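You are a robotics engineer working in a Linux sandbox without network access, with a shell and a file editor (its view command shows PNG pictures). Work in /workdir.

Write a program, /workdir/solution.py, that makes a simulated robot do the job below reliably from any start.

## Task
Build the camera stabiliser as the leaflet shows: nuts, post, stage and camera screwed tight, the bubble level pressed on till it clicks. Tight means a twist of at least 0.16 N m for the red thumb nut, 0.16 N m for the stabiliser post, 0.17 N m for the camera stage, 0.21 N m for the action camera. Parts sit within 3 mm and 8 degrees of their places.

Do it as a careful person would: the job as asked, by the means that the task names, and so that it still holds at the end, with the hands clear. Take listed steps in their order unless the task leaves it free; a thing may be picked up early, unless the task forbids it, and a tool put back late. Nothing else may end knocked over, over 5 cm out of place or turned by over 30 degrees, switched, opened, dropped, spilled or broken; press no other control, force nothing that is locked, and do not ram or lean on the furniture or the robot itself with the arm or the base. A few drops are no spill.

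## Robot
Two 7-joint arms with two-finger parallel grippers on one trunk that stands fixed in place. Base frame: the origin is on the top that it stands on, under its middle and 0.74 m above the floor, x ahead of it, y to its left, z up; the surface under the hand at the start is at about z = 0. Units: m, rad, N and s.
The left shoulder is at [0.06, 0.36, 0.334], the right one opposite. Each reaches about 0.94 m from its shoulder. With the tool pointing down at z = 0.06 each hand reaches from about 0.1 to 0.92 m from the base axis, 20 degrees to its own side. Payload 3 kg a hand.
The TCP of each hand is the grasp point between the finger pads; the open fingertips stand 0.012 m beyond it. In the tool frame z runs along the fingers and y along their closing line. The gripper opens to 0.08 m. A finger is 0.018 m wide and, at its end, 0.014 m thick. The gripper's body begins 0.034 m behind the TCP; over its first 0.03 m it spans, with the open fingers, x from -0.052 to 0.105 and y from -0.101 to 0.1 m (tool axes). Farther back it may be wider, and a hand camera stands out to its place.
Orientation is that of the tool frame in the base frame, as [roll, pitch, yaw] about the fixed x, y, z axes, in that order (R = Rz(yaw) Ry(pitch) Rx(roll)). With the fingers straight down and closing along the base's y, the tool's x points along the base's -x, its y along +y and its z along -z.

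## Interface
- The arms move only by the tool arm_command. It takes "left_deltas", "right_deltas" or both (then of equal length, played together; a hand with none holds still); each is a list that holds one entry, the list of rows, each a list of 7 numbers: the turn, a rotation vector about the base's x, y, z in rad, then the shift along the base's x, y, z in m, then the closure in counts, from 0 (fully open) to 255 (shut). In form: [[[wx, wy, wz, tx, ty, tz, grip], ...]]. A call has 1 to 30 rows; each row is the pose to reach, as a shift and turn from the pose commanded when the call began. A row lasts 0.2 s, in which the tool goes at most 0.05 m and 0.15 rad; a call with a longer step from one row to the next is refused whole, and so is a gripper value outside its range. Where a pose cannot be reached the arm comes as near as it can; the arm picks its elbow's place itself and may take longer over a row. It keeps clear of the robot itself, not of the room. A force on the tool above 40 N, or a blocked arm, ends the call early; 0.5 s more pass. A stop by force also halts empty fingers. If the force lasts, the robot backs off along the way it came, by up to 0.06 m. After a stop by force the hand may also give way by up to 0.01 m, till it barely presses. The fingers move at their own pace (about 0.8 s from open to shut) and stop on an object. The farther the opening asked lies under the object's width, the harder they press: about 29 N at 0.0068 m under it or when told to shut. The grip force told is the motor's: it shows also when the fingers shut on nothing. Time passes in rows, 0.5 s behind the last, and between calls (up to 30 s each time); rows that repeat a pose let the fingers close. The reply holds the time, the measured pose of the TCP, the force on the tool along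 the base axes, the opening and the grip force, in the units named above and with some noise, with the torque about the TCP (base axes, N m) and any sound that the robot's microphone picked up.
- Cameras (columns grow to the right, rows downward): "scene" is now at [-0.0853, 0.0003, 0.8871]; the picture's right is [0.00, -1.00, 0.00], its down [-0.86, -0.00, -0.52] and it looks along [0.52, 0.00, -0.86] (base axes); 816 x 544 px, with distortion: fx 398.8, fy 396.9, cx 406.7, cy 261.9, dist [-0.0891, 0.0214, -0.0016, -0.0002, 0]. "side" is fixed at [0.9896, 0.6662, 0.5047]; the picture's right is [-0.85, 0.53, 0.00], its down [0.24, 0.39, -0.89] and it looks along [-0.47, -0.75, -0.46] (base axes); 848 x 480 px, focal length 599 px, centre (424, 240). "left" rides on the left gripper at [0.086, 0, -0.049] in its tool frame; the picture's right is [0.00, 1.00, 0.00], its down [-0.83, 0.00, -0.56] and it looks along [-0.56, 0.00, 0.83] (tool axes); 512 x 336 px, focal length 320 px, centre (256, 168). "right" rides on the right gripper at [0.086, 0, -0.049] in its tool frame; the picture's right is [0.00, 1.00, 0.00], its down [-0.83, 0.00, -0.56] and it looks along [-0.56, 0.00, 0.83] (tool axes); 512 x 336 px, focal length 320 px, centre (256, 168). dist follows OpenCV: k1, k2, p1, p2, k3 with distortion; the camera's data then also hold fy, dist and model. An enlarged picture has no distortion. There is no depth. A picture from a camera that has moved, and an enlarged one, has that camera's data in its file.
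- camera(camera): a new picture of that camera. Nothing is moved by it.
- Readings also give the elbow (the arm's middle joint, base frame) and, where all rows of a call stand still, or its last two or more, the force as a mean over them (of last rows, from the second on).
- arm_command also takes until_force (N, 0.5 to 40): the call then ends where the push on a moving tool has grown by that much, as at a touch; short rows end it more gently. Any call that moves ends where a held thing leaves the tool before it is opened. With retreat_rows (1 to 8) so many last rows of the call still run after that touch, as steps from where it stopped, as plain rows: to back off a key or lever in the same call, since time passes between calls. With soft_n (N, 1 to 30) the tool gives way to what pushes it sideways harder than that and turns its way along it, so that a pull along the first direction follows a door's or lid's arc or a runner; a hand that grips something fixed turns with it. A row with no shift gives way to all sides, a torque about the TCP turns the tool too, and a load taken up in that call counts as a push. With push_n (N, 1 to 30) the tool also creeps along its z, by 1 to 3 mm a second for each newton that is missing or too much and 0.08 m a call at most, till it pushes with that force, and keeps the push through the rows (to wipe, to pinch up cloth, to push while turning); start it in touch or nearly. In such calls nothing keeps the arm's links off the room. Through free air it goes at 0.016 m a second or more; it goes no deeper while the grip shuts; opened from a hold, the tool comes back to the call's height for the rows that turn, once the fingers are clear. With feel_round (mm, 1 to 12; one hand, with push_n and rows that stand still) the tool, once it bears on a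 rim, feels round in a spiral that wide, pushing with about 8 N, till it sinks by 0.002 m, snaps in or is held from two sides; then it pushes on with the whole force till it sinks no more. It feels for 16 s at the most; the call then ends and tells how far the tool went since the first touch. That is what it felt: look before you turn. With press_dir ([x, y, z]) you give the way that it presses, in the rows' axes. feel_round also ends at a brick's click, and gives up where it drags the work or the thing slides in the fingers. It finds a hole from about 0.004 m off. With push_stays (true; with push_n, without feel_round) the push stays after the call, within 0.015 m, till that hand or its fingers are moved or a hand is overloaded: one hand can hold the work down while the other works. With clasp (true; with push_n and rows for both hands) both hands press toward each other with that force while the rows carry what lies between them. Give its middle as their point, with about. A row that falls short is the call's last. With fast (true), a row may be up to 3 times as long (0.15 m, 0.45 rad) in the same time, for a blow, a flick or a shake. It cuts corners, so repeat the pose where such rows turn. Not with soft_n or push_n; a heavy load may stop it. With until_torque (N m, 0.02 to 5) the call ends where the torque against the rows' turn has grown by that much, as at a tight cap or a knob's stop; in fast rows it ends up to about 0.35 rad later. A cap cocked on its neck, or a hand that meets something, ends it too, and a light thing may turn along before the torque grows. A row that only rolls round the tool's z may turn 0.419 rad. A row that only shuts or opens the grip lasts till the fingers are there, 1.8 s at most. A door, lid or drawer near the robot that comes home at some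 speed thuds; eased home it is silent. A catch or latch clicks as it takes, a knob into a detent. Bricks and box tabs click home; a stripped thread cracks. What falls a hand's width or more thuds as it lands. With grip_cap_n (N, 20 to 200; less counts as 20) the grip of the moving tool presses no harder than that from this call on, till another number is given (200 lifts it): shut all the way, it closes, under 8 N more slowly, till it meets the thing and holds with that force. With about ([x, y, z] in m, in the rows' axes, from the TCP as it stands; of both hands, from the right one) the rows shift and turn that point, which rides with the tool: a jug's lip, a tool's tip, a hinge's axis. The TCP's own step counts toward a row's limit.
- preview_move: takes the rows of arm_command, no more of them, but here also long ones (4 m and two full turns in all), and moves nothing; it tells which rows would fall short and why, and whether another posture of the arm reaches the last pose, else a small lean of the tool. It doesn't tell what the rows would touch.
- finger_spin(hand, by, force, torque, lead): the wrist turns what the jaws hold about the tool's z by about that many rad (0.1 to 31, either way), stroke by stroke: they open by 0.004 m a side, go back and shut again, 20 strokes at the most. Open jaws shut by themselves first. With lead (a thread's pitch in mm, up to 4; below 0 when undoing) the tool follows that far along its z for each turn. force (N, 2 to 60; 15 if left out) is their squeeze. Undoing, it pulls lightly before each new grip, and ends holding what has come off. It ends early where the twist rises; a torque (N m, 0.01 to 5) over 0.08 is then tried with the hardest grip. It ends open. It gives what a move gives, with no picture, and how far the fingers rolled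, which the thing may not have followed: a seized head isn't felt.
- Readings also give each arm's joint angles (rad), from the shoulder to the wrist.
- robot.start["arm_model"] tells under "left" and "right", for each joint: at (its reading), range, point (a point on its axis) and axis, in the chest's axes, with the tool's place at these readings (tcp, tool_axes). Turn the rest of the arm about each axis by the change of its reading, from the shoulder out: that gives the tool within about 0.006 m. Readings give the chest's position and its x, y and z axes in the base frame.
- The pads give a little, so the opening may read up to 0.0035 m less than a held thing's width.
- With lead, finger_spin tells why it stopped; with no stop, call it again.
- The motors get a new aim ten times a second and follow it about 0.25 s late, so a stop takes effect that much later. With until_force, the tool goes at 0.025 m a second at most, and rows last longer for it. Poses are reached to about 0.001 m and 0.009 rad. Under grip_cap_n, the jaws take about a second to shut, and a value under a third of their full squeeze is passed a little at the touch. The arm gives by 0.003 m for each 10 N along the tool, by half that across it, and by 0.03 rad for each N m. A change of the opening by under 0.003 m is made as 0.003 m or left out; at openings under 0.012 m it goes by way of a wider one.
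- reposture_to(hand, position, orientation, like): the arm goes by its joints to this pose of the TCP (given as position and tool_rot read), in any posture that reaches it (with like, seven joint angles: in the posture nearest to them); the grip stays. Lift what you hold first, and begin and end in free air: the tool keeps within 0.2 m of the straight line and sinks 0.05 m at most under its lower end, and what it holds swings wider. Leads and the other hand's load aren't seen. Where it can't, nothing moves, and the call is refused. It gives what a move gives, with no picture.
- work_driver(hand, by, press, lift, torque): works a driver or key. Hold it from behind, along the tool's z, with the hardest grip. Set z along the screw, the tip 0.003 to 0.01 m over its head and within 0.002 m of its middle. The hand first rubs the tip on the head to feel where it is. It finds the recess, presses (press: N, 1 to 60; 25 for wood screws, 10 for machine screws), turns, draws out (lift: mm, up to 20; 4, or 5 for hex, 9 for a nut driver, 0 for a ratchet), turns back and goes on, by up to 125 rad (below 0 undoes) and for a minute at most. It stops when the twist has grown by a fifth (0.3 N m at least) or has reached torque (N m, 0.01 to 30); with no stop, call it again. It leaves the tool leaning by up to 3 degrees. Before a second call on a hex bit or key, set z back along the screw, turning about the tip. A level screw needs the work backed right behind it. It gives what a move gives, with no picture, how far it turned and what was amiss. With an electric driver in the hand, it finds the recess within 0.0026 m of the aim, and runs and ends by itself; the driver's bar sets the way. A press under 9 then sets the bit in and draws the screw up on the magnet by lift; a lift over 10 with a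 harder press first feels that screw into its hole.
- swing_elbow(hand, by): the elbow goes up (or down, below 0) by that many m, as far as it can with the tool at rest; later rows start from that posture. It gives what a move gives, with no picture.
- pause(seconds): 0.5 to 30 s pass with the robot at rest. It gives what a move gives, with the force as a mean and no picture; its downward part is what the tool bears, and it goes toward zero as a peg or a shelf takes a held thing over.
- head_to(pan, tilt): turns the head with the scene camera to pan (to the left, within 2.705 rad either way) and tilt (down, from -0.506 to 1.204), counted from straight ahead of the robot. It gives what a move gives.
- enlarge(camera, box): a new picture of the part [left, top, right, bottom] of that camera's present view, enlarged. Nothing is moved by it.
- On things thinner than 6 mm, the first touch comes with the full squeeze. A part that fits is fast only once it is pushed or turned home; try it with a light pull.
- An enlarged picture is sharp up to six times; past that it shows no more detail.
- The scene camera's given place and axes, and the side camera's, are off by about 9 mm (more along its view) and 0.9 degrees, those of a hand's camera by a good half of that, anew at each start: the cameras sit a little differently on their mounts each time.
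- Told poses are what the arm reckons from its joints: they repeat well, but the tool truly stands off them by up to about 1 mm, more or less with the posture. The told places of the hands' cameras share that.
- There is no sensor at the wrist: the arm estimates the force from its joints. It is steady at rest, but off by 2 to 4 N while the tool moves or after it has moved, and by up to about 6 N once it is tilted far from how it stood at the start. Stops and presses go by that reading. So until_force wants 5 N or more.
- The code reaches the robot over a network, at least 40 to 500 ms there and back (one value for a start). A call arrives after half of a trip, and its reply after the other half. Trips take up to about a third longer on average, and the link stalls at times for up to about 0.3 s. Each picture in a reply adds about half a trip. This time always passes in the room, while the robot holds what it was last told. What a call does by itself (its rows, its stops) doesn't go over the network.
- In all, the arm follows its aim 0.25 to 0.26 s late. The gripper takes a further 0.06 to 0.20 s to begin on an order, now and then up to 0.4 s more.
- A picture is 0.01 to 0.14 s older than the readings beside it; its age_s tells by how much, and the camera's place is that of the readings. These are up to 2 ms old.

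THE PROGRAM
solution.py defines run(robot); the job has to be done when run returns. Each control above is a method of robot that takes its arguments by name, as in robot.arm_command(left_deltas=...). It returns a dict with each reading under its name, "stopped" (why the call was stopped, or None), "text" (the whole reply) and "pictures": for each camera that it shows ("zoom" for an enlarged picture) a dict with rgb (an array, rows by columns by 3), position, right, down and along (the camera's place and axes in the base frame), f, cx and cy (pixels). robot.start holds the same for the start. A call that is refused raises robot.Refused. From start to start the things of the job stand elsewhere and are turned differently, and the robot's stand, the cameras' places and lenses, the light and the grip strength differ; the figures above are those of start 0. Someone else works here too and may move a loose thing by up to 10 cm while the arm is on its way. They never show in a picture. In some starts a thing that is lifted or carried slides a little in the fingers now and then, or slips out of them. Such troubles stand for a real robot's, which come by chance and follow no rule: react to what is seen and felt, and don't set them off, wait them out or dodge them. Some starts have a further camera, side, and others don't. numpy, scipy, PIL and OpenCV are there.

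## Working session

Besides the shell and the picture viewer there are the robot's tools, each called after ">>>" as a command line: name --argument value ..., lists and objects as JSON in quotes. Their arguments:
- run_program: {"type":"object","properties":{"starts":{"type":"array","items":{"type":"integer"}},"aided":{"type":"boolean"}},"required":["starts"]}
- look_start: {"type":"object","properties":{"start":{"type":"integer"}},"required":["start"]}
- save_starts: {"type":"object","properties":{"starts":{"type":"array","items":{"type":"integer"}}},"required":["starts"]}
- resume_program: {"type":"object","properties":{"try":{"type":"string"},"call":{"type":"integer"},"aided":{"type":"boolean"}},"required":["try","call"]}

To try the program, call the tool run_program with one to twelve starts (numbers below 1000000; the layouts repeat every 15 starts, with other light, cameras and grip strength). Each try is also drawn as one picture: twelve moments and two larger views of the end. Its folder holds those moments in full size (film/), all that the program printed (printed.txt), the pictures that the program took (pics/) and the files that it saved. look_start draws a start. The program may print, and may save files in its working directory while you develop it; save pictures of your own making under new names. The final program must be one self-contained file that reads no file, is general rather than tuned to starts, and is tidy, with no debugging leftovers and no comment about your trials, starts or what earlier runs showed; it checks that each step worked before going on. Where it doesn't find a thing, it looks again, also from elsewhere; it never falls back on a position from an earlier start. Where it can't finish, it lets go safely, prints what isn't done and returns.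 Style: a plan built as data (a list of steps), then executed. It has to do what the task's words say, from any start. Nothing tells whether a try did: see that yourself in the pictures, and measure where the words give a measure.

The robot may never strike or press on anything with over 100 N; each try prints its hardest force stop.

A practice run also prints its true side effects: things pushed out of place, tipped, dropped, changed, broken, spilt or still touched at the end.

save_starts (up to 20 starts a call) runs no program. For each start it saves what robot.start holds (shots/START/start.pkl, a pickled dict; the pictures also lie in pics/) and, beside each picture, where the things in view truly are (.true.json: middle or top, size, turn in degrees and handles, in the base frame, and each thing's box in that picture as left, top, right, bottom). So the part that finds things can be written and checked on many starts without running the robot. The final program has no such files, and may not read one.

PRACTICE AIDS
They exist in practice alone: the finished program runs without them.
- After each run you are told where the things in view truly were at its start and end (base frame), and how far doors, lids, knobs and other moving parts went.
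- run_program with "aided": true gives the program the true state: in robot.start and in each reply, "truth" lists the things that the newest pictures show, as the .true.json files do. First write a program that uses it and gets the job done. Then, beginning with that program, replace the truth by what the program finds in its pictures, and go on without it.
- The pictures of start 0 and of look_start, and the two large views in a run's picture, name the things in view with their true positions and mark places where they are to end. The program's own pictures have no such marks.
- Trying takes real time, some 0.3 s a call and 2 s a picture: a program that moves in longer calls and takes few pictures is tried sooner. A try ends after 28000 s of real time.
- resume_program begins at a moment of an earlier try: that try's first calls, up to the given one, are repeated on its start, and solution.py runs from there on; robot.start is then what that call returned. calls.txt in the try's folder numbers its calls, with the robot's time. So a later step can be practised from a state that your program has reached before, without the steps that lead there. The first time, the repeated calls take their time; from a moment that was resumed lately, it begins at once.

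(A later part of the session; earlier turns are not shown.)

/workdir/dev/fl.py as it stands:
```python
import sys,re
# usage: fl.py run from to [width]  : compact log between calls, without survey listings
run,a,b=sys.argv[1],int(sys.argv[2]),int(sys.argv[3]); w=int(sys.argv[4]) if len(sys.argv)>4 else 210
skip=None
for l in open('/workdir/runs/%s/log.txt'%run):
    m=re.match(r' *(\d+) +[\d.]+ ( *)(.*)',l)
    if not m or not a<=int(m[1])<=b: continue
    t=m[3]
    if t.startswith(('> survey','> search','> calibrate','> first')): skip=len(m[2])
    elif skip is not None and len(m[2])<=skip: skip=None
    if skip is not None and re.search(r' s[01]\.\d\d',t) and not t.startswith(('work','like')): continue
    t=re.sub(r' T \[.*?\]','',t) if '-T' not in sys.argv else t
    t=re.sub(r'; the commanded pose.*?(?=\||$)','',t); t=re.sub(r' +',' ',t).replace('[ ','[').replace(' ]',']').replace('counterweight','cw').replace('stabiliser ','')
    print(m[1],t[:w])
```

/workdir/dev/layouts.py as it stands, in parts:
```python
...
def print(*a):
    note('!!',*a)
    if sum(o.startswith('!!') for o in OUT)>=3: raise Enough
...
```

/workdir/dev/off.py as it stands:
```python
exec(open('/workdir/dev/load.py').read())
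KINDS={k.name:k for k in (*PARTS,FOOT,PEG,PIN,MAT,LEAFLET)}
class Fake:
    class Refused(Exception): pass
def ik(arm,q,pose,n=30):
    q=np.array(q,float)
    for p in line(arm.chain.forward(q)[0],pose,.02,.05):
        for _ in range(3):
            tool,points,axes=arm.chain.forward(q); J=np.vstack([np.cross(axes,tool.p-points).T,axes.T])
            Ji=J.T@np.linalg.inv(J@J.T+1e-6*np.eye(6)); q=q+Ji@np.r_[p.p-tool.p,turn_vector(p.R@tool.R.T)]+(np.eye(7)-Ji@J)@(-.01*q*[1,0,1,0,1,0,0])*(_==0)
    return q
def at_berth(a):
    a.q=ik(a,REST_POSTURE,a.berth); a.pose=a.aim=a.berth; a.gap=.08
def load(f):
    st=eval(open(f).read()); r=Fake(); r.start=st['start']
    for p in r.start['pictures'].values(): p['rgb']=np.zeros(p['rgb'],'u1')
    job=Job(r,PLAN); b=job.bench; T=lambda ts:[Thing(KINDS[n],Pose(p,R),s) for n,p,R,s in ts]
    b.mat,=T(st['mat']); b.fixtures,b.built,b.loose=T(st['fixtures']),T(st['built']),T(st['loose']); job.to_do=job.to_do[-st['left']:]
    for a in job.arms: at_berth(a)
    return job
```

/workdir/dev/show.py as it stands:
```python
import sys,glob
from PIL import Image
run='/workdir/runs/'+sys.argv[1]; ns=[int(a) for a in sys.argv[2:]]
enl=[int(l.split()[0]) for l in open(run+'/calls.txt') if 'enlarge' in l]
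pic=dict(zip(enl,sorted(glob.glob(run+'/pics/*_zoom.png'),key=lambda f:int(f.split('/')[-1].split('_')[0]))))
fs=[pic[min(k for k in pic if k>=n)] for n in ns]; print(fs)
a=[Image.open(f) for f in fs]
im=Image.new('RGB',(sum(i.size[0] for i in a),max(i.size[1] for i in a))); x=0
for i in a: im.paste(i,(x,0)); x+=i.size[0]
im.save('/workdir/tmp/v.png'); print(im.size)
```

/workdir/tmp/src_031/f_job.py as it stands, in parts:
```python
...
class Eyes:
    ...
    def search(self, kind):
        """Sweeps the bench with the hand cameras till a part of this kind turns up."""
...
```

```bash
cd /workdir; echo 111; grep -n "no free way\|> free_hands" runs/031_start111/log.txt | head -5; echo 116; python dev/fl.py 031_start116 76 175 190 | grep -v "likeness\| s0\.[0-9]* | err.*true yaw [-0-9.]* tilt 0$" | head -120
```

```text
111
406:  255  409.2  > free_hands
981:  615 1102.6  > free_hands
116
76 . r n9 g255 _force=8 p [494.7 -71.7 38.5] yaw 14.8 tilt 0.5 F [0.0, -0.5, 1.3] gap 45.6 gf 30 el 0.57 q [0.3 0.5 0.2 2.3 -0.3 0.4 0.5] 
77 . r n1 g71 p [494.7 -71.6 38.] yaw 14.8 tilt 0.5 F [-0.1, -0.6, 2.5] gap 57.4 gf 0 el 0.57 q 
78 . r n3 g71 p [495.8 -71.6 93.4] yaw 14.8 tilt 0.5 F [0.3, 0.4, 1.4] gap 57.4 gf 0 el 0.60 q 
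78 > sight right large cw
79 . r n3 g0 p [482.5 -71.1 126.1] yaw -0.0 tilt 0.1 F [0.5, 0.8, 1.4] gap 80.2 gf 0 el 0.62 q 
80 work 0.68 [495.1 0.2 12.] yaw 90.2 tilt 0.0
80 height -0.9 True large cw [495.3 -71.6 23.1] yaw 90.2 tilt 0.0 s0.55 | err [0.3 0.4 -0.9] true yaw -115.0 tilt 0 foot foot [495.1 0.2 12.] yaw 90.2 tilt 0.0 s0.00 | err [0.1 0.2 -0.1] true y
80 === STEP 4 put on a large cw wall 280
80 > fetch 
80 > examine right large cw
81 . r n6 g0 p [361.4 -225.2 140.9] yaw 0.1 tilt 15.1 F [0.6, 1.5, 1.4] gap 80.2 gf 0 el 0.66 q 
83 . r n17 g0 p [361.8 -230.4 104.7] yaw 120.0 tilt 0.3 F [0.6, -0.1, 1.9] gap 80.2 gf 0 el 0.66 q [0.3 -0.1 0.1 2.9 0. 0.3 -1.7] 
84 > grip right large cw 
85 . r n2 g63 p [359.7 -224.7 81.2] yaw 118.5 tilt 0.3 F [0.5, -0.4, 2.1] gap 60.0 gf 0 el 0.65 q 
87 . r n1 g63 p [359.9 -224.4 70.8] yaw 118.5 tilt 0.3 F [0.6, -0.1, 2.6] gap 60.0 gf 0 el 0.64 q 
88 . r n5 g63 _force=8 p [359.9 -224.6 26.] yaw 118.5 tilt 0.3 F [-0.2, -0.3, 2.3] gap 60.0 gf 0 el 0.62 q 
89 . r n1 g255 p [359.9 -224.6 26.] yaw 118.5 tilt 0.3 F [0.0, -0.4, 2.2] gap 43.3 gf 30 el 0.62 q 
89 grasp [359. -224.6 25.5] yaw -61.4 tilt 180.0 gap 60 margin 18 cost 0.26 load [-0.1 0. 14.] yaw -60.1 tilt 179.7
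90 . r n3 g255 p [359.1 -224.9 46.3] yaw 118.5 tilt 0.3 F [0.2, 0.1, -0.1] gap 22.4 gf 0 el 0.63 q stopped in row 3: the held thing left the tool; 
90 FAILED the large cw slipped out of the fingers
90 > free_hands
91 . r n1 g145 p [359.2 -224.8 46.3] yaw 118.5 tilt 0.3 F [0.2, 0.1, -0.1] gap 33.8 gf 0 el 0.63 q 
92 . r n3 g145 p [358.9 -224.2 101.7] yaw 118.5 tilt 0.3 F [0.0, -0.8, 0.2] gap 33.8 gf 0 el 0.66 q 
92 > survey
93 . r n7 g145 p [358.6 -224.7 379.6] yaw 118.5 tilt 0.3 F [0.3, 0.4, 0.5] gap 33.8 gf 0 el 0.62 q 
94 . r repo n1 g0 p [360.3 -620. 360.1] yaw -34.4 tilt 0.3 F [0.2, 0.7, 1.7] gap 33.8 gf 0 el 0.65 q 
96 work 0.46 [495. 0.4 12.] yaw 89.9 tilt 0.0
96 === STEP 4 put on a large cw wall 318
96 > fetch 
96 > examine right large cw
97 . r n12 g0 p [361. -224.6 140.8] yaw -0.1 tilt 14.6 F [-0.7, -0.8, 1.7] gap 79.4 gf 0 el 0.66 q [0.2 -0.1 0.2 2.8 0.2 0.7 0.2] 
99 . r n17 g0 p [362.2 -230.3 104.1] yaw 119.9 tilt 0.1 F [0.7, 0.7, 1.9] gap 79.4 gf 0 el 0.66 q [0.4 -0.1 0. 2.9 0. 0.3 -1.7] 
100 > grip right large cw 
101 . r n2 g63 p [358.9 -224.3 80.4] yaw 114.9 tilt 0.1 F [0.2, -0.1, 2.0] gap 59.7 gf 0 el 0.65 q 
103 . r n1 g63 p [359.1 -224.3 70.7] yaw 115.0 tilt 0.1 F [0.1, 0.0, 1.7] gap 59.7 gf 0 el 0.65 q 
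104 . r n5 g63 _force=8 p [359.1 -224.5 25.7] yaw 115.0 tilt 0.1 F [0.7, 0.6, 3.2] gap 59.7 gf 0 el 0.62 q 
105 . r n1 g255 p [359. -224.6 25.8] yaw 115.0 tilt 0.1 F [0.6, 0.9, 3.3] gap 43.3 gf 30 el 0.62 q 
105 grasp [359.1 -224.8 25.5] yaw -65.2 tilt 180.0 gap 60 margin 18 cost 0.26 load [0.4 0. 13.8] yaw 120.1 tilt 179.9
106 . r n3 g255 p [359. -224.7 45.] yaw 115.0 tilt 0.1 F [-0.1, 0.1, 0.4] gap 43.3 gf 30 el 0.63 q 
107 . r n2 g255 p [359.2 -224.9 80.5] yaw 115.0 tilt 0.1 F [0.9, 0.3, 0.2] gap 43.3 gf 30 el 0.65 q 
108 . r n12 g255 p [495.3 72.7 125.] yaw 30.3 tilt 0.6 F [-0.5, -0.8, 0.4] gap 43.3 gf 30 el 0.58 q [0.8 0.5 -0. 2. 0. 0.7 0.2] 
108 > thread_on right 
108 > line_up right 
109 work 0.67 [494.9 0.3 12.] yaw 89.8 tilt 0.0
109 tip [495. 72.5 65.8] home [495.3 72.7 47.9] yaw -149.6 tilt 179.8 load [0.4 -0. 13.9] yaw 120.1 tilt 179.8 foot [494.9 0.3 12.] yaw 89.8 tilt 0.0
110 . r n5 g255 p [495.1 73.1 82.8] yaw 30.3 tilt 0.7 F [0.7, 0.2, 1.6] gap 43.3 gf 30 el 0.56 q 
111 . r n7 g255 _force=8 p [495.5 72.7 48.3] yaw 30.3 tilt 0.6 F [-0.5, 0.2, 1.0] gap 43.3 gf 30 el 0.54 q 
112 . r n1 g78 p [495.6 72.8 48.3] yaw 30.3 tilt 0.6 F [-0.5, 0.3, 2.2] gap 55.5 gf 0 el 0.54 q 
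113 . r n3 g78 p [495.2 73.1 102.6] yaw 30.4 tilt 0.7 F [0.1, 0.7, 0.4] gap 55.5 gf 0 el 0.57 q 
113 > sight right large cw
114 . r n2 g0 p [484.1 67.2 135.4] yaw 29.9 tilt 0.3 F [0.0, -0.2, 0.3] gap 79.4 gf 0 el 0.59 q 
115 work 0.48 [494.6 0.1 12.] yaw 89.9 tilt 0.0
115 height 1.0 True large cw [494.7 72.3 35.] yaw 89.9 tilt 0.0 s0.56 | err [-0.3 -0.7 1.] true yaw 174.0 tilt 0 foot foot [494.6 0.1 12.] yaw 89.9 tilt 0.0 s0.00 | err [-0.4 0.1 -0.1] true yaw 
115 === STEP 5 put on a large cw wall 375
115 > fetch 
115 > examine right large cw
116 . r n9 g0 p [484.2 -280.2 137.5] yaw -0.0 tilt 0.2 F [0.6, 0.5, 1.9] gap 79.4 gf 0 el 0.65 q [0.5 0. -0.3 2.6 0. 0.5 0.2] 
118 . r n13 g0 p [513.3 -273.3 104.4] yaw -89.9 tilt 0.3 F [0.9, -0.1, 1.9] gap 79.4 gf 0 el 0.63 q [0.7 0.2 -0.5 2.5 0.2 0.4 1.6] 
119 > grip right large cw 
120 . r n2 g63 p [513.4 -279.9 80.1] yaw -91.2 tilt 0.3 F [-0.1, 0.4, 2.3] gap 59.7 gf 0 el 0.62 q 
122 . r n1 g63 p [513.4 -279.4 70.6] yaw -91.2 tilt 0.3 F [-0.1, 0.2, 2.2] gap 59.7 gf 0 el 0.61 q 
123 . r n5 g63 _force=8 p [513.6 -279.5 25.5] yaw -91.2 tilt 0.3 F [-0.7, 0.1, 3.7] gap 59.7 gf 0 el 0.58 q 
124 . r n1 g255 p [513.4 -279.6 25.4] yaw -91.2 tilt 0.3 F [-0.5, 0.1, 3.8] gap 0.0 gf 23 el 0.58 q 
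124 FAILED the fingers did not close well on the large cw
124 FAILED the fingers did not close well on the large cw
124 > free_hands
125 . r n1 g216 p [513.4 -279.6 25.3] yaw -91.2 tilt 0.3 F [-0.6, 0.1, 3.6] gap 12.2 gf 0 el 0.58 q 
126 . r n3 g216 p [513.3 -279.2 80.] yaw -91.2 tilt 0.3 F [0.3, 0.7, 1.0] gap 12.2 gf 0 el 0.62 q 
126 > survey
127 . r n8 g216 p [513.1 -279.3 381.1] yaw -91.2 tilt 0.3 F [-0.1, -0.1, 0.0] gap 12.2 gf 0 el 0.66 q 
128 . r repo n1 g0 p [360.3 -619.9 359.6] yaw -34.3 tilt 0.2 F [0.3, 0.4, 1.4] gap 12.2 gf 0 el 0.65 q 
130 work 0.42 [495.1 0.8 12.] yaw 89.9 tilt 0.0
130 === STEP 5 put on a large cw wall 410
130 > fetch 
130 > examine right large cw
131 . r n11 g0 p [415.3 -276.7 137.6] yaw -0.2 tilt 0.2 F [0.3, -1.4, 1.8] gap 79.8 gf 0 el 0.66 q [0.1 -0.1 0.1 2.8 0. 0.4 0.2] 
133 . r n13 g0 p [444.7 -270. 105.3] yaw -90.1 tilt 0.2 F [-0.2, 0.0, 1.7] gap 79.8 gf 0 el 0.65 q [0.1 0.1 0.1 2.7 -0. 0.3 1.8] 
134 > grip right large cw 
135 . r n7 g63 p [445.1 -276.3 81.2] yaw -46.2 tilt 0.1 F [-0.6, 0.2, 2.4] gap 59.7 gf 0 el 0.64 q 
137 . r n1 g63 p [445.3 -276.5 70.7] yaw -46.3 tilt 0.1 F [-0.7, -0.3, 2.6] gap 59.7 gf 0 el 0.63 q 
138 . r n5 g63 _force=8 p [445.4 -276.2 26.4] yaw -46.3 tilt 0.1 F [1.1, 0.2, 2.9] gap 59.7 gf 0 el 0.60 q 
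139 . r n1 g255 p [445. -276.2 26.] yaw -46.3 tilt 0.0 F [0.6, 0.2, 2.8] gap 45.2 gf 30 el 0.61 q 
139 grasp [444.6 -276.4 25.5] yaw 134.0 tilt 180.0 gap 60 margin 18 cost 0.26 load [-0.2 0. 14.] yaw 134.6 tilt 180.0
140 . r n3 g255 p [445.5 -276.4 46.4] yaw -46.2 tilt 0.0 F [1.0, 0.1, -1.6] gap 45.2 gf 30 el 0.62 q 
141 . r n2 g255 p [445.7 -276.4 80.8] yaw -46.2 tilt 0.1 F [-0.3, -0.7, -0.3] gap 45.2 gf 30 el 0.64 q 
142 . r n7 g255 p [494.9 -71.1 126.2] yaw -0.4 tilt 0.3 F [0.3, -1.1, 1.0] gap 20.1 gf 0 el 0.61 q stopped in row 7: the held thing left the tool; 
142 > free_hands
143 . r n1 g152 p [494.9 -70.7 126.3] yaw -0.3 tilt 0.3 F [0.1, -1.1, 1.0] gap 31.9 gf 0 el 0.61 q 
144 . r n3 g152 p [494.3 -71.1 180.8] yaw -0.3 tilt 0.3 F [0.6, 0.7, -0.1] gap 31.9 gf 0 el 0.63 q 
144 > survey
145 . r n6 g152 p [493.9 -71. 381.1] yaw -0.3 tilt 0.3 F [0.3, 0.2, 0.7] gap 31.9 gf 0 el 0.66 q 
146 . r repo n1 g0 p [360.3 -620.3 360.1] yaw -34.2 tilt 0.1 F [1.1, 0.0, 0.8] gap 31.9 gf 0 el 0.65 q 
148 work 0.36 [495.4 1.2 12.] yaw 90.1 tilt 0.0
149 === STEP 5 put on a large cw wall 460
149 > sight right large cw
150 . r n15 g0 p [484.3 -64.7 134.4] yaw -30.3 tilt 0.1 F [0.4, -0.7, 1.0] gap 80.2 gf 0 el 0.62 q [0.2 0.3 0.4 2.3 -0.2 0.6 1.3] 
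151 work 0.42 [494.4 0.1 12.] yaw 90.6 tilt 0.0
151 height -4.1 True large cw [495.1 -71.8 29.9] yaw 90.6 tilt 0.0 s0.22 | err [0.1 -0.8 5.9] true yaw -115.0 tilt 0 foot foot [494.4 0.1 12.] yaw 90.6 tilt 0.0 s0.00 | err [-0.6 0.1 -0.1] true 
151 > take_hold right large cw
151 > grip right large cw 
152 . r n5 g63 p [495.5 -71.3 98.8] yaw 0.6 tilt 0.1 F [0.5, -0.1, 0.6] gap 60.0 gf 0 el 0.60 q 
154 . r n1 g63 p [493.4 -71.9 88.8] yaw 0.5 tilt 0.1 F [0.1, -1.0, 2.5] gap 60.0 gf 0 el 0.60 q 
155 . r n5 g63 _force=8 p [493.2 -72.2 46.4] yaw 0.5 tilt 0.1 F [0.8, -1.0, 3.1] gap 60.0 gf 0 el 0.57 q stopped in row 5: F was asked
156 . r n2 g63 _force=8 p [493.2 -72.1 46.3] yaw 0.4 tilt 0.2 F [1.1, -0.8, 2.9] gap 60.0 gf 0 el 0.58 q stopped in row 2: F was asked
156 FAILED the fingers met something on their way to the large cw
156 FAILED the fingers met something on their way to the large cw
156 > free_hands
157 . r n1 g25 p [493.2 -72.1 46.2] yaw 0.4 tilt 0.1 F [1.3, -0.8, 2.2] gap 71.8 gf 0 el 0.57 q 
158 . r n3 g25 p [492.8 -72. 101.] yaw 0.4 tilt 0.1 F [0.3, -0.4, 1.0] gap 71.8 gf 0 el 0.60 q 
158 > survey
159 . r n7 g25 p [493.1 -71.9 380.3] yaw 0.3 tilt 0.2 F [0.4, 0.3, 1.1] gap 71.8 gf 0 el 0.66 q 
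160 . r repo n1 g0 p [360. -620.1 359.8] yaw -34.3 tilt 0.2 F [1.3, 0.9, 2.2] gap 71.8 gf 0 el 0.65 q 
162 work 0.35 [495.4 1.3 12.] yaw 90.1 tilt 0.0
163 === STEP 5 put on a large cw wall 501
163 > sight right large cw
164 . r n15 g0 p [483.2 -70.4 130.6] yaw -0.1 tilt 0.4 F [-0.2, -0.1, 1.0] gap 80.2 gf 0 el 0.62 q [0.2 0.3 0.3 2.3 -0.2 0.6 0.7] 
165 work 0.42 [494.6 0.6 12.] yaw 90.3 tilt 0.0
166 . r n13 g0 p [496.1 -82.8 130.6] yaw 90.0 tilt 0.1 F [0.5, -0.8, 1.0] gap 80.2 gf 0 el 0.62 q [-0. 0.3 0.6 2.3 -0.3 0.6 -0.8] 
167 work 0.45 [495.6 1. 12.] yaw 90.0 tilt 0.0
167 height -4.1 False large cw [495.3 -71.1 29.9] yaw 89.9 tilt 0.0 s0.22 | err [0.3 -0.1 5.9] true yaw -115.0 tilt 0 foot foot [495.6 1. 12.] yaw 90.0 tilt 0.0 s0.00 | err [0.6 1. -0.1] true ya
```

```bash
cd /workdir; cat > tmp/hs.py <<'E'
import re,glob,collections,numpy as np
D=collections.defaultdict(list)
for f in sorted(glob.glob('runs/0[23][0-9]_start*/log.txt')):
    if int(f[5:8])<27: continue
    for l in open(f):
        m=re.search(r'height (\S+) (True|False) ([a-z ]+) \[.*? s(\S+) \| err \[\s*(\S+)\s+(\S+)\s+(\S+?)\s*\]',l)
        if m: D[m[3]].append((float(m[1]),m[2]=='True',float(m[4]),float(m[7]),f[5:-8],l.split()[0]))
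for k,v in D.items():
    t=[x for x in v if x[1]]; h=np.array([x[0] for x in t]); s=np.array([x[2] for x in t])
    print(k,len(t),'height',np.percentile(h,[0,2,50,98,100]).round(1),'score',np.percentile(s,[0,2,10,50]).round(2))
    print('    odd',[x for x in v if x[0]<-2.2 or x[2]<.3 or not x[1] or x[0]>3])
E
python tmp/hs.py | cut -c1-900; python dev/fl.py 031_start115 442 460 200 | grep -i "handle"; python dev/fl.py 031_start107 484 500 200 | grep -i "handle\|grasp"; python dev/fl.py 031_start111 604 630 220;  python dev/fl.py 031_start110 690 715 220 | grep -i "camera\|grasp"
```

```text
large counterweight 192 height [-4.6 -2.1 -0.7  0.4  1. ] score [0.22 0.45 0.52 0.59]
    odd [(-3.4, True, 0.45, -3.4, '028_start76', '140'), (-3.3, True, 0.37, -3.3, '029_start85', '120'), (-4.6, True, 0.31, -4.6, '029_start88', '135'), (-4.1, True, 0.22, 5.9, '031_start116', '151'), (-4.1, False, 0.22, 5.9, '031_start116', '167')]
small counterweight 94 height [-1.5 -1.3 -0.3  0.5  0.7] score [0.39 0.56 0.64 0.74]
    odd [(-0.0, False, 0.0, 31.5, '031_start106', '250')]
red thumb nut 93 height [-0.7 -0.7 -0.1  0.7  1. ] score [0.52 0.55 0.57 0.63]
    odd []
stabiliser post 47 height [-0.7 -0.7 -0.2  0.3  0.5] score [0.44 0.49 0.52 0.55]
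    odd []
bearing ring 46 height [-1.7 -1.5 -0.6  0.3  0.6] score [0.52 0.52 0.57 0.65]
    odd []
gimbal handle 223 height [-1.7 -1.5 -0.2  0.8  1.9] score [0.44 0.47 0.49 0.54]
    odd []
top collar 46 height [-0.1 -0.1  0.8  2.1  2.2] score [0.47 0.49 0.53 0.58]
    odd []
camera stage 46 height [-0.7 -0.4  0.2  0.8  0.8] score [0.61 0.64 0.67 0.7 ]
    odd []
action camera 46 height [-0.5 -0.1  0.6  1.4  1.5] score [0.54 0.57 0.6  0.63]
    odd []
bubble level 49 height [-0.3 -0.3  0.4  1.7  1.8] score [0.61 0.62 0.64 0.72]
    odd []
447 === STEP 13 put on the handle wall 1754
447 > examine left gimbal handle
451 gimbal handle [545.2 142. 28.] yaw -98.4 tilt 89.9 s0.51 | err [0.3 0.2 0.5] true yaw -97.0 tilt 90
451 > restage left gimbal handle
451 > grip left gimbal handle 
453 likeness grip 0.45 gimbal handle [545.2 142.6 28.1] yaw -98.6 tilt 89.9 s0.51 | err [0.3 0.7 0.6] true yaw -97.0 tilt 90
459 likeness measure_load 0.16 gimbal handle [544.1 142.2 82.8] yaw -136.6 tilt 87.9 s0.51 | err [0.3 -0.7 -0.1] true yaw -99.0 tilt 90
459 likeness measure_load 0.17 gimbal handle [545. 140.4 80.3] yaw -68.0 tilt 91.8 s0.51 | err [0.8 -2. -1.6] true yaw -99.0 tilt 90
459 likeness measure_load 0.12 gimbal handle [546.6 141.3 75.7] yaw -150.3 tilt 87.2 s0.51 | err [1.6 -0.4 -7.1] true yaw -99.0 tilt 90
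488 === STEP 13 put on the handle wall 1961
488 > examine left gimbal handle
493 gimbal handle [281.9 291.7 16.] yaw 149.7 tilt 90.3 s0.51 | err [-1. 0.6 0.3] true yaw 146.0 tilt 90
493 > restage left gimbal handle
493 > grip left gimbal handle 
495 likeness grip 0.51 gimbal handle [281.5 291.7 16.1] yaw 149.6 tilt 90.3 s0.51 | err [-1.4 0.5 0.4] true yaw 146.0 tilt 90
498 grasp [315.9 283. 22.7] yaw 145.6 tilt 160.0 gap 24 margin 18 cost 0.52 load [29.3 -12. 17.9] yaw -179.3 tilt 89.8
604 . r n3 g25 p [513.9 -347.5 75.] yaw 162.1 tilt 57.0 F [-0.5, 0.6, 0.0] gap 72.2 gf 0 el 0.59 q 
604 > examine right action camera
605 . r n19 g0 p [526.6 -384.9 179.2] yaw 29.9 tilt 0.2 F [0.2, 1.1, -1.6] gap 80.0 gf 0 el 0.62 q [-1.6 0.4 1.5 2.5 -0.7 0.8 -0.1] 
607 . r n13 g0 p [552.5 -344.8 146.3] yaw -60.0 tilt 0.1 F [-0.8, -0.8, -2.2] gap 80.0 gf 0 el 0.62 q [-1. 0.3 1. 2.4 -0.4 0.6 1.4] 
608 action camera [560.3 -361.9 12.2] yaw 71.8 tilt 0.0 s0.61 | err [-0.6 0.1 -0.6] true yaw 72.0 tilt 0
608 cpu examine 11
608 > grip right action camera 
609 . r n7 g19 p [560.7 -361.6 97.3] yaw -18.2 tilt 0.4 F [-0.4, 0.4, -2.1] gap 74.1 gf 0 el 0.59 q 
610 likeness grip 0.63 action camera [560. -361.8 12.1] yaw 71.8 tilt 0.0 s0.61 | err [-0.9 0.2 -0.8] true yaw 72.0 tilt 0
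611 . r n1 g19 p [559.9 -361.2 86.4] yaw -18.2 tilt 0.3 F [-0.3, 1.1, -1.9] gap 74.1 gf 0 el 0.58 q 
612 . r n5 g19 _force=8 p [560.3 -361.6 41.9] yaw -18.2 tilt 0.3 F [0.4, 1.6, -1.2] gap 74.1 gf 0 el 0.55 q 
613 . r n1 g255 p [560.3 -361.7 41.9] yaw -18.2 tilt 0.2 F [0.5, 1.5, -1.3] gap 60.1 gf 32 el 0.55 q 
613 grasp [560.3 -361.9 42.2] yaw 161.8 tilt 180.0 gap 74 margin 18 cost 0.00 load [0.2 0. 29.8] yaw 90.0 tilt 179.8
614 . r n3 g255 p [559.6 -360.8 62.] yaw -18.2 tilt 0.3 F [1.0, -0.2, -3.2] gap 60.1 gf 32 el 0.57 q 
615 . r n2 g255 p [559.5 -361.4 96.9] yaw -18.2 tilt 0.3 F [-0.3, 1.0, -2.3] gap 60.1 gf 32 el 0.59 q 
615 cpu fetch 58
615 > free_hands
616 . r n21 g255 p [560.1 -361.7 298.7] yaw -18.2 tilt 0.2 F [-0.1, 0.9, -2.9] gap 60.1 gf 32 el 0.64 q [-1.8 0.3 1.9 2.3 -0.4 1. 0.6] 
616 > lay_down right
617 . r n6 g255 p [561.7 -363.7 76.8] yaw -18.1 tilt 0.3 F [-0.9, 0.0, -2.6] gap 60.1 gf 33 el 0.58 q 
618 . r n4 g255 _force=8 p [561.3 -363.2 42.3] yaw -18.1 tilt 0.3 F [1.1, 1.4, -1.0] gap 60.1 gf 32 el 0.56 q 
619 . r n1 g25 p [561.3 -363.2 42.3] yaw -18.1 tilt 0.3 F [1.1, 1.4, -1.0] gap 72.2 gf 0 el 0.56 q 
620 . r n3 g25 p [561.5 -362.9 96.7] yaw -18.2 tilt 0.3 F [-0.2, -0.2, -0.7] gap 72.2 gf 0 el 0.59 q 
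620 > survey
621 . r n8 g25 p [561.1 -363.4 380.9] yaw -18.1 tilt 0.3 F [-0.2, 0.3, -1.6] gap 72.2 gf 0 el 0.64 q 
622 . r repo n1 g0 p [360.4 -620.1 359.9] yaw -34.2 tilt 0.3 F [-0.2, 2.0, -1.0] gap 72.2 gf 0 el 0.65 q 
624 work 0.43 [494.3 -99.3 12.] yaw 85.4 tilt 0.0
624 === STEP 17 screw on the camera wall 2835
624 > fetch 
624 > examine right action camera
625 . r n9 g0 p [521.2 -364.5 180.6] yaw -0.2 tilt 0.5 F [-0.7, 1.0, -0.2] gap 80.0 gf 0 el 0.65 q [0. -0. -0. 2.5 0. 0.6 -0.] 
627 . r n13 g0 p [564.1 -343.8 145.1] yaw -90.1 tilt 0.1 F [1.2, 1.6, -1.3] gap 80.0 gf 0 el 0.63 q [0.1 0.2 -0.1 2.4 0. 0.6 1.6] 
628 action camera [561.8 -363.1 12.2] yaw 71.6 tilt 0.0 s0.57 | err [-0.1 -0.1 -0.6] true yaw 72.0 tilt 0
628 cpu examine 12
628 > grip right action camera 
629 . r n10 g19 p [561.5 -362.8 96.7] yaw -18.1 tilt 0.4 F [1.1, 2.4, -0.8] gap 74.1 gf 0 el 0.61 q [-0.1 0.3 0.1 2.4 -0. 0.5 0.3] 
630 likeness grip 0.66 action camera [561.1 -362.7 12.1] yaw 71.9 tilt 0.0 s0.57 | err [-0.7 0.3 -0.8] true yaw 72.0 tilt 0
693 camera stage [496.2 0.8 179.5] yaw 87.1 tilt 0.0 s0.73 | err [-0.8 -0.2 0.5] true yaw 128.0 tilt 0
693 action camera [330. 317.4 30.3] yaw 6.3 tilt 90.7 s0.60 | err [-1.1 1.7 -1.6] true yaw 6.0 tilt 90
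693 === STEP 17 screw on the camera wall 2592
693 > examine left action camera
697 action camera [331.2 314.8 30.8] yaw 6.2 tilt 89.5 s0.72 | err [-0.3 -1. -0.7] true yaw 6.0 tilt 90
697 > restage left action camera
697 > grip left action camera 
699 likeness grip 0.73 action camera [330.8 315.1 30.7] yaw 7.0 tilt 89.5 s0.72 | err [-0.4 -0.6 -0.7] true yaw 6.0 tilt 90
702 grasp [346.7 294.4 43.4] yaw 5.8 tilt 170.0 gap 58 margin 4 cost 0.89 load [-11.1 -22. 15.2] yaw -0.2 tilt 90.1
705 likeness measure_load 0.86 action camera [330.3 315.6 86.1] yaw 4.6 tilt 89.9 s0.72 | err [-0.7 0.7 0.5] true yaw 4.0 tilt 90
705 likeness measure_load 0.28 action camera [329.8 314.4 84.7] yaw 8.0 tilt 89.7 s0.72 | err [0.1 -0.2 -0.9] true yaw 4.0 tilt 90
705 likeness measure_load 0.28 action camera [330.7 315.1 78.] yaw 6.7 tilt 89.3 s0.72 | err [0.4 0.2 -7.4] true yaw 4.0 tilt 90
709 > examine left action camera
713 action camera [554.9 197.4 35.1] yaw 94.7 tilt 89.3 s0.76 | err [-0. 0.2 0.2] true yaw 95.0 tilt 90
713 > restage left action camera
713 > grip left action camera 
715 likeness grip 0.63 action camera [554.5 197. 35.] yaw 95.1 tilt 89.3 s0.76 | err [-0.5 -0.1 0.1] true yaw 95.0 tilt 90
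```

```bash
cd /workdir; python dev/fl.py 031_start115 437 443 260 -T; python dev/fl.py 031_start107 478 484 260 -T; python dev/show.py 031_start115 438 436;  ls runs/031_start115/film | head -20; grep -n "def L\|def _log\|yaw" dev/wrap.py | cut -c1-260
```

```text
437 . l n13 g132 p [545.2 201.5 79.2] yaw -5.1 tilt 30.2 F [-1.4, 0.0, -0.9] T [0.04, -0.25, 0.02] gap 38.1 gf 0 el 0.59 q [0.4 0.4 0. 2.6 0.2 -0.4 0.1] 
438 likeness grip 0.42 gimbal handle [544.2 143. 28.] yaw -107.2 tilt 89.4 s0.49 | err [-0.7 0.2 0.3] true yaw -97.0 tilt 90
439 . l n1 g132 p [549.9 200.8 70.3] yaw -5.2 tilt 30.2 F [-0.5, -1.0, 0.2] T [0.06, -0.14, 0.27] gap 38.1 gf 0 el 0.58 q 
440 . l n5 g132 _force=8 p [568.9 197.9 37.3] yaw -5.2 tilt 30.2 F [-1.3, 1.0, 0.6] T [-0.12, -0.22, 0.14] gap 38.1 gf 0 el 0.55 q stopped in row 5: F was asked
441 . l n3 g132 _force=8 p [569.4 196.9 37.8] yaw -5.2 tilt 30.5 F [-2.4, -0.3, 0.7] T [0.23, -0.26, 0.34] gap 38.1 gf 0 el 0.55 q stopped in row 3: F was asked
441 FAILED the fingers met something on their way to the gimbal handle
441 FAILED the fingers met something on their way to the gimbal handle
441 > free_hands
442 . l n1 g95 p [568.7 197. 38.1] yaw -5.7 tilt 30.0 F [-2.1, -0.6, 2.9] T [0.24, -0.28, 0.13] gap 49.9 gf 0 el 0.55 q 
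443 . l n3 g95 p [541.2 203.3 85.] yaw -5.6 tilt 30.1 F [-0.6, -0.5, -0.7] T [0.19, -0.06, 0.2] gap 50.1 gf 0 el 0.59 q 
443 > survey
478 . l n8 g151 p [329.4 255.8 73.5] yaw -122.9 tilt 20.1 F [1.3, 0.9, 0.5] T [-0.1, 0.17, -0.12] gap 32.0 gf 0 el 0.65 q 
479 likeness grip 0.58 gimbal handle [282.3 291.6 15.9] yaw 137.4 tilt 89.5 s0.56 | err [-0.6 0.5 0.3] true yaw 146.0 tilt 90
480 . l n1 g151 p [327.7 253.1 64.5] yaw -123.1 tilt 20.1 F [1.6, 0.6, 0.5] T [-0.02, 0.29, -0.02] gap 32.0 gf 0 el 0.65 q 
481 . l n15 g151 _force=8 p [318.4 242.6 28.3] yaw -123.0 tilt 20.1 F [0.8, 0.5, 1.5] T [0.07, 0.17, -0.31] gap 32.0 gf 0 el 0.63 q [0.2 0.2 0.3 2.9 1. 0.3 -2.7] stopped in row 15: F was asked
482 . l n3 g151 _force=8 p [318.5 242.6 28.3] yaw -123.0 tilt 20.1 F [1.4, 0.3, 2.5] T [0.04, 0.25, -0.2] gap 32.0 gf 0 el 0.63 q stopped in row 3: F was asked
482 FAILED the fingers met something on their way to the gimbal handle
482 FAILED the fingers met something on their way to the gimbal handle
482 > free_hands
483 . l n1 g114 p [318.9 243.6 28.5] yaw -123.0 tilt 20.3 F [-0.5, 0.2, 5.2] T [0.08, -0.04, -0.05] gap 43.9 gf 0 el 0.63 q 
484 . l n3 g114 p [330.2 257.9 79.8] yaw -122.9 tilt 20.3 F [0.2, 1.1, -0.7] T [-0.21, 0.17, -0.13] gap 44.3 gf 0 el 0.65 q 
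484 > survey
['/workdir/runs/031_start115/pics/484_zoom.png', '/workdir/runs/031_start115/pics/482_zoom.png']
(1024, 336)
00_0s.png
01_54s.png
02_101s.png
03_143s.png
04_203s.png
05_285s.png
06_441s.png
07_610s.png
08_802s.png
09_939s.png
10_1097s.png
11_1282s.png
7:def L(*a): print('%5d %6.1f'%(_S.n,_S.t),' '*_S.depth,*a,file=_log,flush=True)
8:def PS(p): return '%s yaw %.1f tilt %.1f'%(p.p*1000,p.yaw/DEG,p.tilt/DEG)
13:        u=min(c,key=lambda u:norm(t.centre-u['centre'])); s+=' | err %s true yaw %s tilt %s'%((t.centre-u['centre'])*1000,u['yaw'],u['tilt'])
30:                L('.',side[0],name[:4]*(name!='arm_command'),'n%d'%len(rows),'g%d'%rows[-1][6],*['%s=%s'%(k[-6:],v) for k,v in kw.items() if k.startswith(('until','push','feel'))],'p',np.array(r[side+'_position'])*1000,'yaw %.1f tilt %.1f'%(Pose(R=R@DOWN).y
```

View /workdir/tmp/v.png

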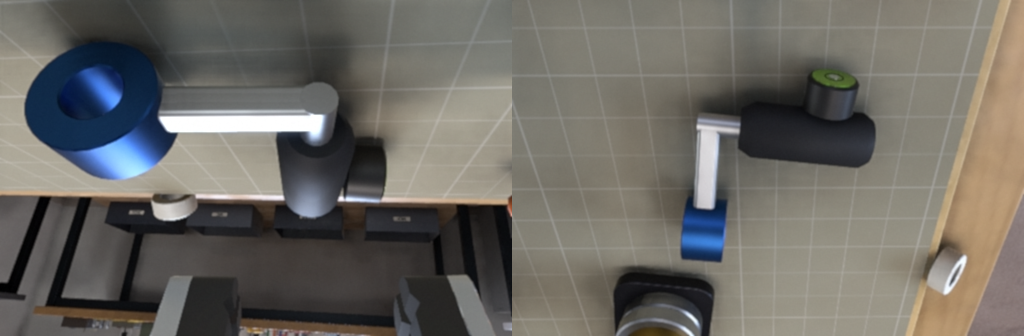

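```bash
cd /workdir; grep -n "bubble level\|gimbal handle\|STEP" runs/031_start115/log.txt | awk '$2<450' | cut -c1-170; python dev/show.py 031_start107 479 477
```

```text
1:    0    0.0  === STEP 0 look round wall 0
13:    9    7.6   gimbal handle [519.1 145.3  36.5] yaw 141.9 tilt 92.5 s0.34 | err [-69.3 -46.4  10.5] true yaw -97.0 tilt 90
21:    9    7.6   bubble level [632.2  58.8  12. ] yaw -0.0 tilt 0.0 s0.53 | err [1.2 4.8 0.2] true yaw 126.0 tilt 0
27:    9    7.6  === STEP 1 tune the hand cameras wall 137
44:   25   56.5   gimbal handle [518.8 142.7  36.5] yaw 141.4 tilt 92.5 s0.34 | err [-69.9 -48.8  10.5] true yaw -97.0 tilt 90
52:   25   56.5   bubble level [631.   55.1  12. ] yaw -0.6 tilt 0.0 s0.53 | err [0.  1.1 0.1] true yaw 126.0 tilt 0
75:   43   85.7   gimbal handle [518.8 142.7  36.5] yaw 141.4 tilt 92.5 s0.34 | err [-69.9 -48.8  10.5] true yaw -97.0 tilt 90
83:   43   85.7   bubble level [631.   55.1  12. ] yaw -0.6 tilt 0.0 s0.53 | err [0.  1.1 0.1] true yaw 126.0 tilt 0
88:   43   85.7  === STEP 2 put on a large counterweight wall 212
124:   58  112.2   bubble level [631.   55.1  12. ] yaw -0.6 tilt 0.0 s0.53 | err [0.  1.1 0.1] true yaw 126.0 tilt 0
126:   58  112.2   gimbal handle [520.9 143.8  33.3] yaw 79.1 tilt 91.0 s0.48 | err [-64.3   5.3   2.2] true yaw -97.0 tilt 90
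130:   58  112.2  === STEP 2 put on a large counterweight wall 251
162:   78  145.1  === STEP 3 put on a large counterweight wall 299
194:   98  172.2  === STEP 4 put on a large counterweight wall 345
226:  118  199.5  === STEP 5 put on a large counterweight wall 387
257:  137  225.8  === STEP 6 put on a small counterweight wall 432
288:  156  250.6  === STEP 7 put on a small counterweight wall 473
319:  175  276.6  === STEP 8 screw on a thumb nut wall 517
437:  254  405.6  === STEP 9 screw on a thumb nut wall 971
536:  329  530.2  === STEP 10 make room round the foot wall 1340
539:  331  537.2  > examine left bubble level
542:  335  554.6   bubble level [631.3  54.9  12. ] yaw -0.7 tilt 0.0 s0.56 | err [0.3 0.9 0.2] true yaw 126.0 tilt 0
543:  335  554.6  > restage left bubble level
544:  335  554.6   > grip left bubble level  
546:  337  558.4    likeness grip 0.82 bubble level [631.5  55.4  12. ] yaw -0.7 tilt 0.0 s0.56 | err [0.5 1.4 0.1] true yaw 126.0 tilt 0
553:  343  565.1   likeness measure_load 0.31 bubble level [631.2  55.4  67.6] yaw -0.7 tilt 0.1 s0.56 | err [0.2 1.4 0.7] true yaw 125.0 tilt 0
554:  343  565.1   likeness measure_load 0.33 bubble level [631.3  54.2  66.4] yaw -0.8 tilt 1.4 s0.56 | err [ 0.3  0.  -0.5] true yaw 125.0 tilt 0
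555:  343  565.1   likeness measure_load 0.06 bubble level [630.3  56.9  57.5] yaw -0.8 tilt 3.2 s0.56 | err [-0.5  3.2 -9.4] true yaw 125.0 tilt 0
561:  347  570.6  === STEP 11 screw on the post wall 1399
667:  413  672.4  === STEP 12 put on the bearing ring wall 1649
698:  432  708.2  === STEP 13 put on the handle wall 1698
700:  432  708.2   > examine left gimbal handle
703:  436  716.5    gimbal handle [545.  142.3  27.9] yaw -107.0 tilt 89.4 s0.49 | err [ 0.  -0.4  0.2] true yaw -97.0 tilt 90
704:  436  716.5   > grip left gimbal handle  
706:  438  723.2    likeness grip 0.42 gimbal handle [544.2 143.   28. ] yaw -107.2 tilt 89.4 s0.49 | err [-0.7  0.2  0.3] true yaw -97.0 tilt 90
710:  441  727.8    FAILED the fingers met something on their way to the gimbal handle
711:  441  727.8   FAILED the fingers met something on their way to the gimbal handle
737:  447  738.5   gimbal handle [545.  142.3  27.9] yaw -107.0 tilt 89.4 s0.49 | err [0.  0.6 0.2] true yaw -97.0 tilt 90
738:  447  738.5   bubble level [590.9 207.8  22.8] yaw -105.4 tilt 87.5 s0.61 | err [0.5 1.8 0.1] true yaw -11.0 tilt 89
740:  447  738.5  === STEP 13 put on the handle wall 1754
742:  447  738.5   > examine left gimbal handle
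['/workdir/runs/031_start107/pics/527_zoom.png', '/workdir/runs/031_start107/pics/525_zoom.png']
(1024, 336)
```

View /workdir/tmp/v.png

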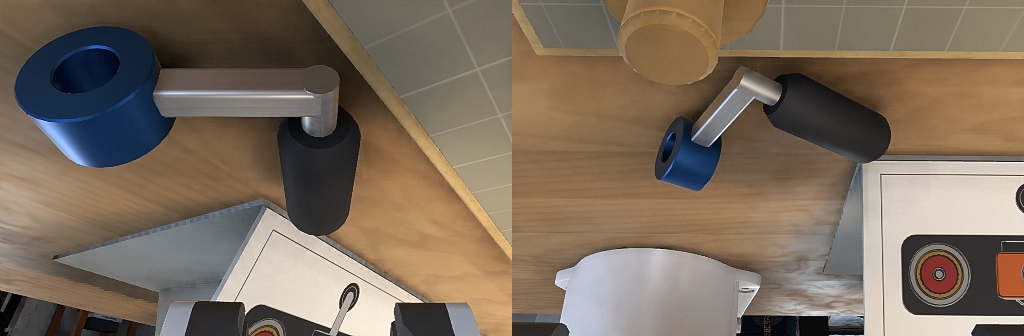

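```bash
cd /workdir; sed -n 1,12p runs/031_start115/calls.txt; python dev/show.py 031_start115 9 8; cat dev/survey.py; for f in runs/03[01]_start*/log.txt runs/029_start*/log.txt; do echo $f $(head -30 $f | grep "gimbal handle" | cut -c14-120); done
```

```text
1 1.4 s arm_command
2 3.0 s reposture_to
3 4.3 s arm_command
4 6.5 s reposture_to
5 7.6 s head_to
6 7.7 s camera
7 7.8 s enlarge
8 8.4 s enlarge
9 8.6 s enlarge
10 37.5 s arm_command
11 37.5 s enlarge
12 40.3 s arm_command
['/workdir/runs/031_start115/pics/010_zoom.png', '/workdir/runs/031_start115/pics/009_zoom.png']
(1632, 542)
exec(open('/workdir/dev/off.py').read())
class Replay:
    class Refused(Exception): pass
    def __init__(s,run):
        s.P=pics(run); s.start=pickle.load(open('/workdir/shots/0/start.pkl','rb'))
        k=max(i for i,d in enumerate(s.P[:8]) if 'scene' in d['file']); s.P=s.P[k:]
    def pic(s): d=s.P.pop(0); return {**d,'rgb':cv2.imread(d['file'])[...,::-1]}
    def head_to(s,**k): pass
    def camera(s,camera): return {'pictures':{camera:s.pic()}}
    def enlarge(s,**k): return {'pictures':{'zoom':s.pic()}}
Arm.park=at_berth
for run in sys.argv[1:]:
    lay=int(run.split('start')[-1])%15
    T={(t['name'],tuple(t['centre'])):t for f in glob.glob('/workdir/shots/%d/pics/*.true.json'%lay) for t in json.load(open(f))['things']}.values()
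    J=Job(Replay(run),PLAN); t0=time.time(); J.eyes.first_survey(); bad=[]; sc=[]
    off=J.bench.foot.centre-([u['centre'] for u in T if u['name']==FOOT.name]+[J.bench.foot.centre])[0]
    for t in J.bench.loose:
        e=min([norm(t.centre-off-u['centre']) for u in T if u['name']==t.kind.name]+[9]); sc.append(t.score)
        if e>.012: bad.append('%s@%d,%d s%.2f e%d'%(t.kind.name,*t.centre[:2]*1000,t.score,e*1000))
    print(run,'n',len(J.bench.loose),'min %.2f'%min(sc),'lack',[k.name for k in J.eyes.lacking()],bad,'peg',[((t.pose.p-J.bench.foot.pose.p)*1000).round() for t in J.bench.fixtures[1:]],{t.kind.name[:4]:round(float(t.score),2) for t in J.bench.things if t.kind.radius>.035},'%.0fs'%(time.time()-t0),flush=True)
runs/030_start100/log.txt gimbal handle [529.4 133.7 33.1] yaw 76.7 tilt 91.1 s0.46 | err [-55. -4.2 2.7] true yaw -97.0 tilt
runs/030_start101/log.txt gimbal handle [381. 140.9 29.4] yaw 109.3 tilt 91.7 s0.55 | err [-2. 6.3 1.4] true yaw 92.0 tilt 90
runs/030_start102/log.txt gimbal handle [300.8 142.1 14.9] yaw 19.8 tilt 78.9 s0.43 | err [ 5. -9.8 -0.1] true yaw 25.0 tilt 79
runs/030_start103/log.txt gimbal handle [378.2 223.5 28. ] yaw 79.0 tilt 93.5 s0.34 | err [ -0.1 -11.6 9.4] true yaw 170.0 tilt
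runs/030_start105/log.txt gimbal handle [409.1 262.3 71.4] yaw -145.1 tilt 1.0 s0.60 | err [-0.7 14. -0.3] true yaw -147.0 tilt 1
runs/030_start93/log.txt gimbal handle [251.8 283.3 23.1] yaw 1.2 tilt 88.5 s0.34 | err [-62.7 52.8 3.9] true yaw -170.0 tilt
runs/030_start94/log.txt gimbal handle [319.4 277.1 17.5] yaw 76.2 tilt 87.6 s0.54 | err [10.2 3.5 0.7] true yaw 24.0 tilt 86
runs/030_start95/log.txt gimbal handle [284.4 185. 23.9] yaw 158.0 tilt 89.8 s0.35 | err [4.9 6.2 4. ] true yaw 161.0 tilt 90
runs/030_start96/log.txt gimbal handle [571.3 55.9 28. ] yaw -107.3 tilt 87.8 s0.46 | err [-2.2 -7.3 1.5] true yaw -3.0 tilt 90
runs/030_start97/log.txt gimbal handle [261.1 296.6 17.6] yaw -150.5 tilt 90.3 s0.45 | err [0.7 0.1 2.5] true yaw -157.0 tilt 90
runs/030_start98/log.txt gimbal handle [540.6 117. 33.2] yaw 126.4 tilt 86.9 s0.36 | err [-10. 12.1 1.8] true yaw 146.0 tilt
runs/030_start99/log.txt gimbal handle [535.8 466.4 21.2] yaw -117.1 tilt 91.5 s0.35 | err [ 4. -2.7 3. ] true yaw -86.0 tilt 9
runs/031_start106/log.txt gimbal handle [483.1 144.2 27.9] yaw -124.9 tilt 89.3 s0.62 | err [5.7 2.9 1.6] true yaw -58.0 tilt 90
runs/031_start107/log.txt gimbal handle [278.8 293.4 15.5] yaw -177.6 tilt 91.2 s0.43 | err [-5.7 1.7 1.3] true yaw 146.0 tilt 9
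runs/031_start108/log.txt gimbal handle [260.6 264.6 20.6] yaw 108.0 tilt 80.0 s0.33 | err [4.3 5.1 2.7] true yaw -170.0 tilt 90
runs/031_start109/log.txt gimbal handle [302.6 281.7 17.3] yaw 74.6 tilt 87.9 s0.53 | err [-7.2 8.1 0.7] true yaw 24.0 tilt 86
runs/031_start110/log.txt gimbal handle [295.2 181. 24.4] yaw 160.2 tilt 90.5 s0.34 | err [15.3 2.1 4.3] true yaw 161.0 tilt 90
runs/031_start111/log.txt gimbal handle [571.7 55.9 28.7] yaw -14.5 tilt 89.2 s0.44 | err [-1.9 -7.5 0.5] true yaw -3.0 tilt 90
runs/031_start112/log.txt gimbal handle [279. 282.5 15.6] yaw -151.5 tilt 90.3 s0.46 | err [ 18.6 -14.2 0.5] true yaw -157.0 ti
runs/031_start113/log.txt gimbal handle [559.9 113.7 28.2] yaw -175.4 tilt 92.0 s0.62 | err [9.4 8.3 1.9] true yaw 146.0 tilt 90
runs/031_start114/log.txt gimbal handle [514.1 480. 23.2] yaw 168.6 tilt 92.7 s0.34 | err [-17.3 10.6 3.9] true yaw -86.0 tilt
runs/031_start115/log.txt gimbal handle [519.1 145.3 36.5] yaw 141.9 tilt 92.5 s0.34 | err [-69.3 -46.4 10.5] true yaw -97.0 tilt
runs/031_start116/log.txt gimbal handle [393.2 136.2 28.9] yaw 100.3 tilt 90.7 s0.57 | err [10.3 1.4 0.7] true yaw 92.0 tilt 90
runs/031_start119/log.txt gimbal handle [444.9 39.2 29.2] yaw 36.2 tilt 90.8 s0.50 | err [ 4.7 -2.1 0.9] true yaw 29.0 tilt 90
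runs/029_start81/log.txt gimbal handle [587.7 64.3 28. ] yaw -169.1 tilt 89.0 s0.45 | err [14.3 1.1 3.3] true yaw -3.0 tilt 90
runs/029_start82/log.txt gimbal handle [256.5 298.6 15.5] yaw -152.5 tilt 90.2 s0.46 | err [-3.8 2. 0.3] true yaw -157.0 tilt
runs/029_start83/log.txt gimbal handle [551.9 108.4 28.4] yaw -176.6 tilt 91.9 s0.59 | err [1.5 3. 2. ] true yaw 146.0 tilt 90
runs/029_start84/log.txt gimbal handle [541.8 479.4 22.2] yaw -101.6 tilt 90.4 s0.32 | err [ 9.4 10.7 3.2] true yaw -86.0 tilt 9
runs/029_start85/log.txt gimbal handle [519.8 132.5 34.7] yaw 79.2 tilt 91.0 s0.45 | err [-65.5 -5.1 3.5] true yaw -97.0 tilt
runs/029_start86/log.txt gimbal handle [379.7 131.9 28.7] yaw 103.4 tilt 91.0 s0.57 | err [-3.6 -2.5 0.9] true yaw 92.0 tilt 90
runs/029_start87/log.txt gimbal handle [300.8 163.3 15.8] yaw 26.5 tilt 80.1 s0.41 | err [ 6.1 11.9 0.2] true yaw 25.0 tilt 79
runs/029_start88/log.txt gimbal handle [383. 238.5 28.4] yaw 83.3 tilt 92.5 s0.35 | err [4.8 3.1 9.4] true yaw 170.0 tilt 90
runs/029_start89/log.txt gimbal handle [438.5 52.9 29. ] yaw 45.2 tilt 91.5 s0.50 | err [-2. 10.3 1. ] true yaw 29.0 tilt 90
runs/029_start90/log.txt gimbal handle [427. 252.5 71.7] yaw -145.5 tilt 0.8 s0.58 | err [17.4 4.2 -0.1] true yaw -147.0 tilt 1
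runs/029_start91/log.txt gimbal handle [483.1 138.9 27.9] yaw -127.3 tilt 89.3 s0.62 | err [ 5.9 -2.4 1.5] true yaw -58.0 tilt 9
runs/029_start92/log.txt gimbal handle [280.5 301.6 16.7] yaw 170.8 tilt 92.2 s0.51 | err [-2.1 10.5 1.3] true yaw 146.0 tilt 90
```

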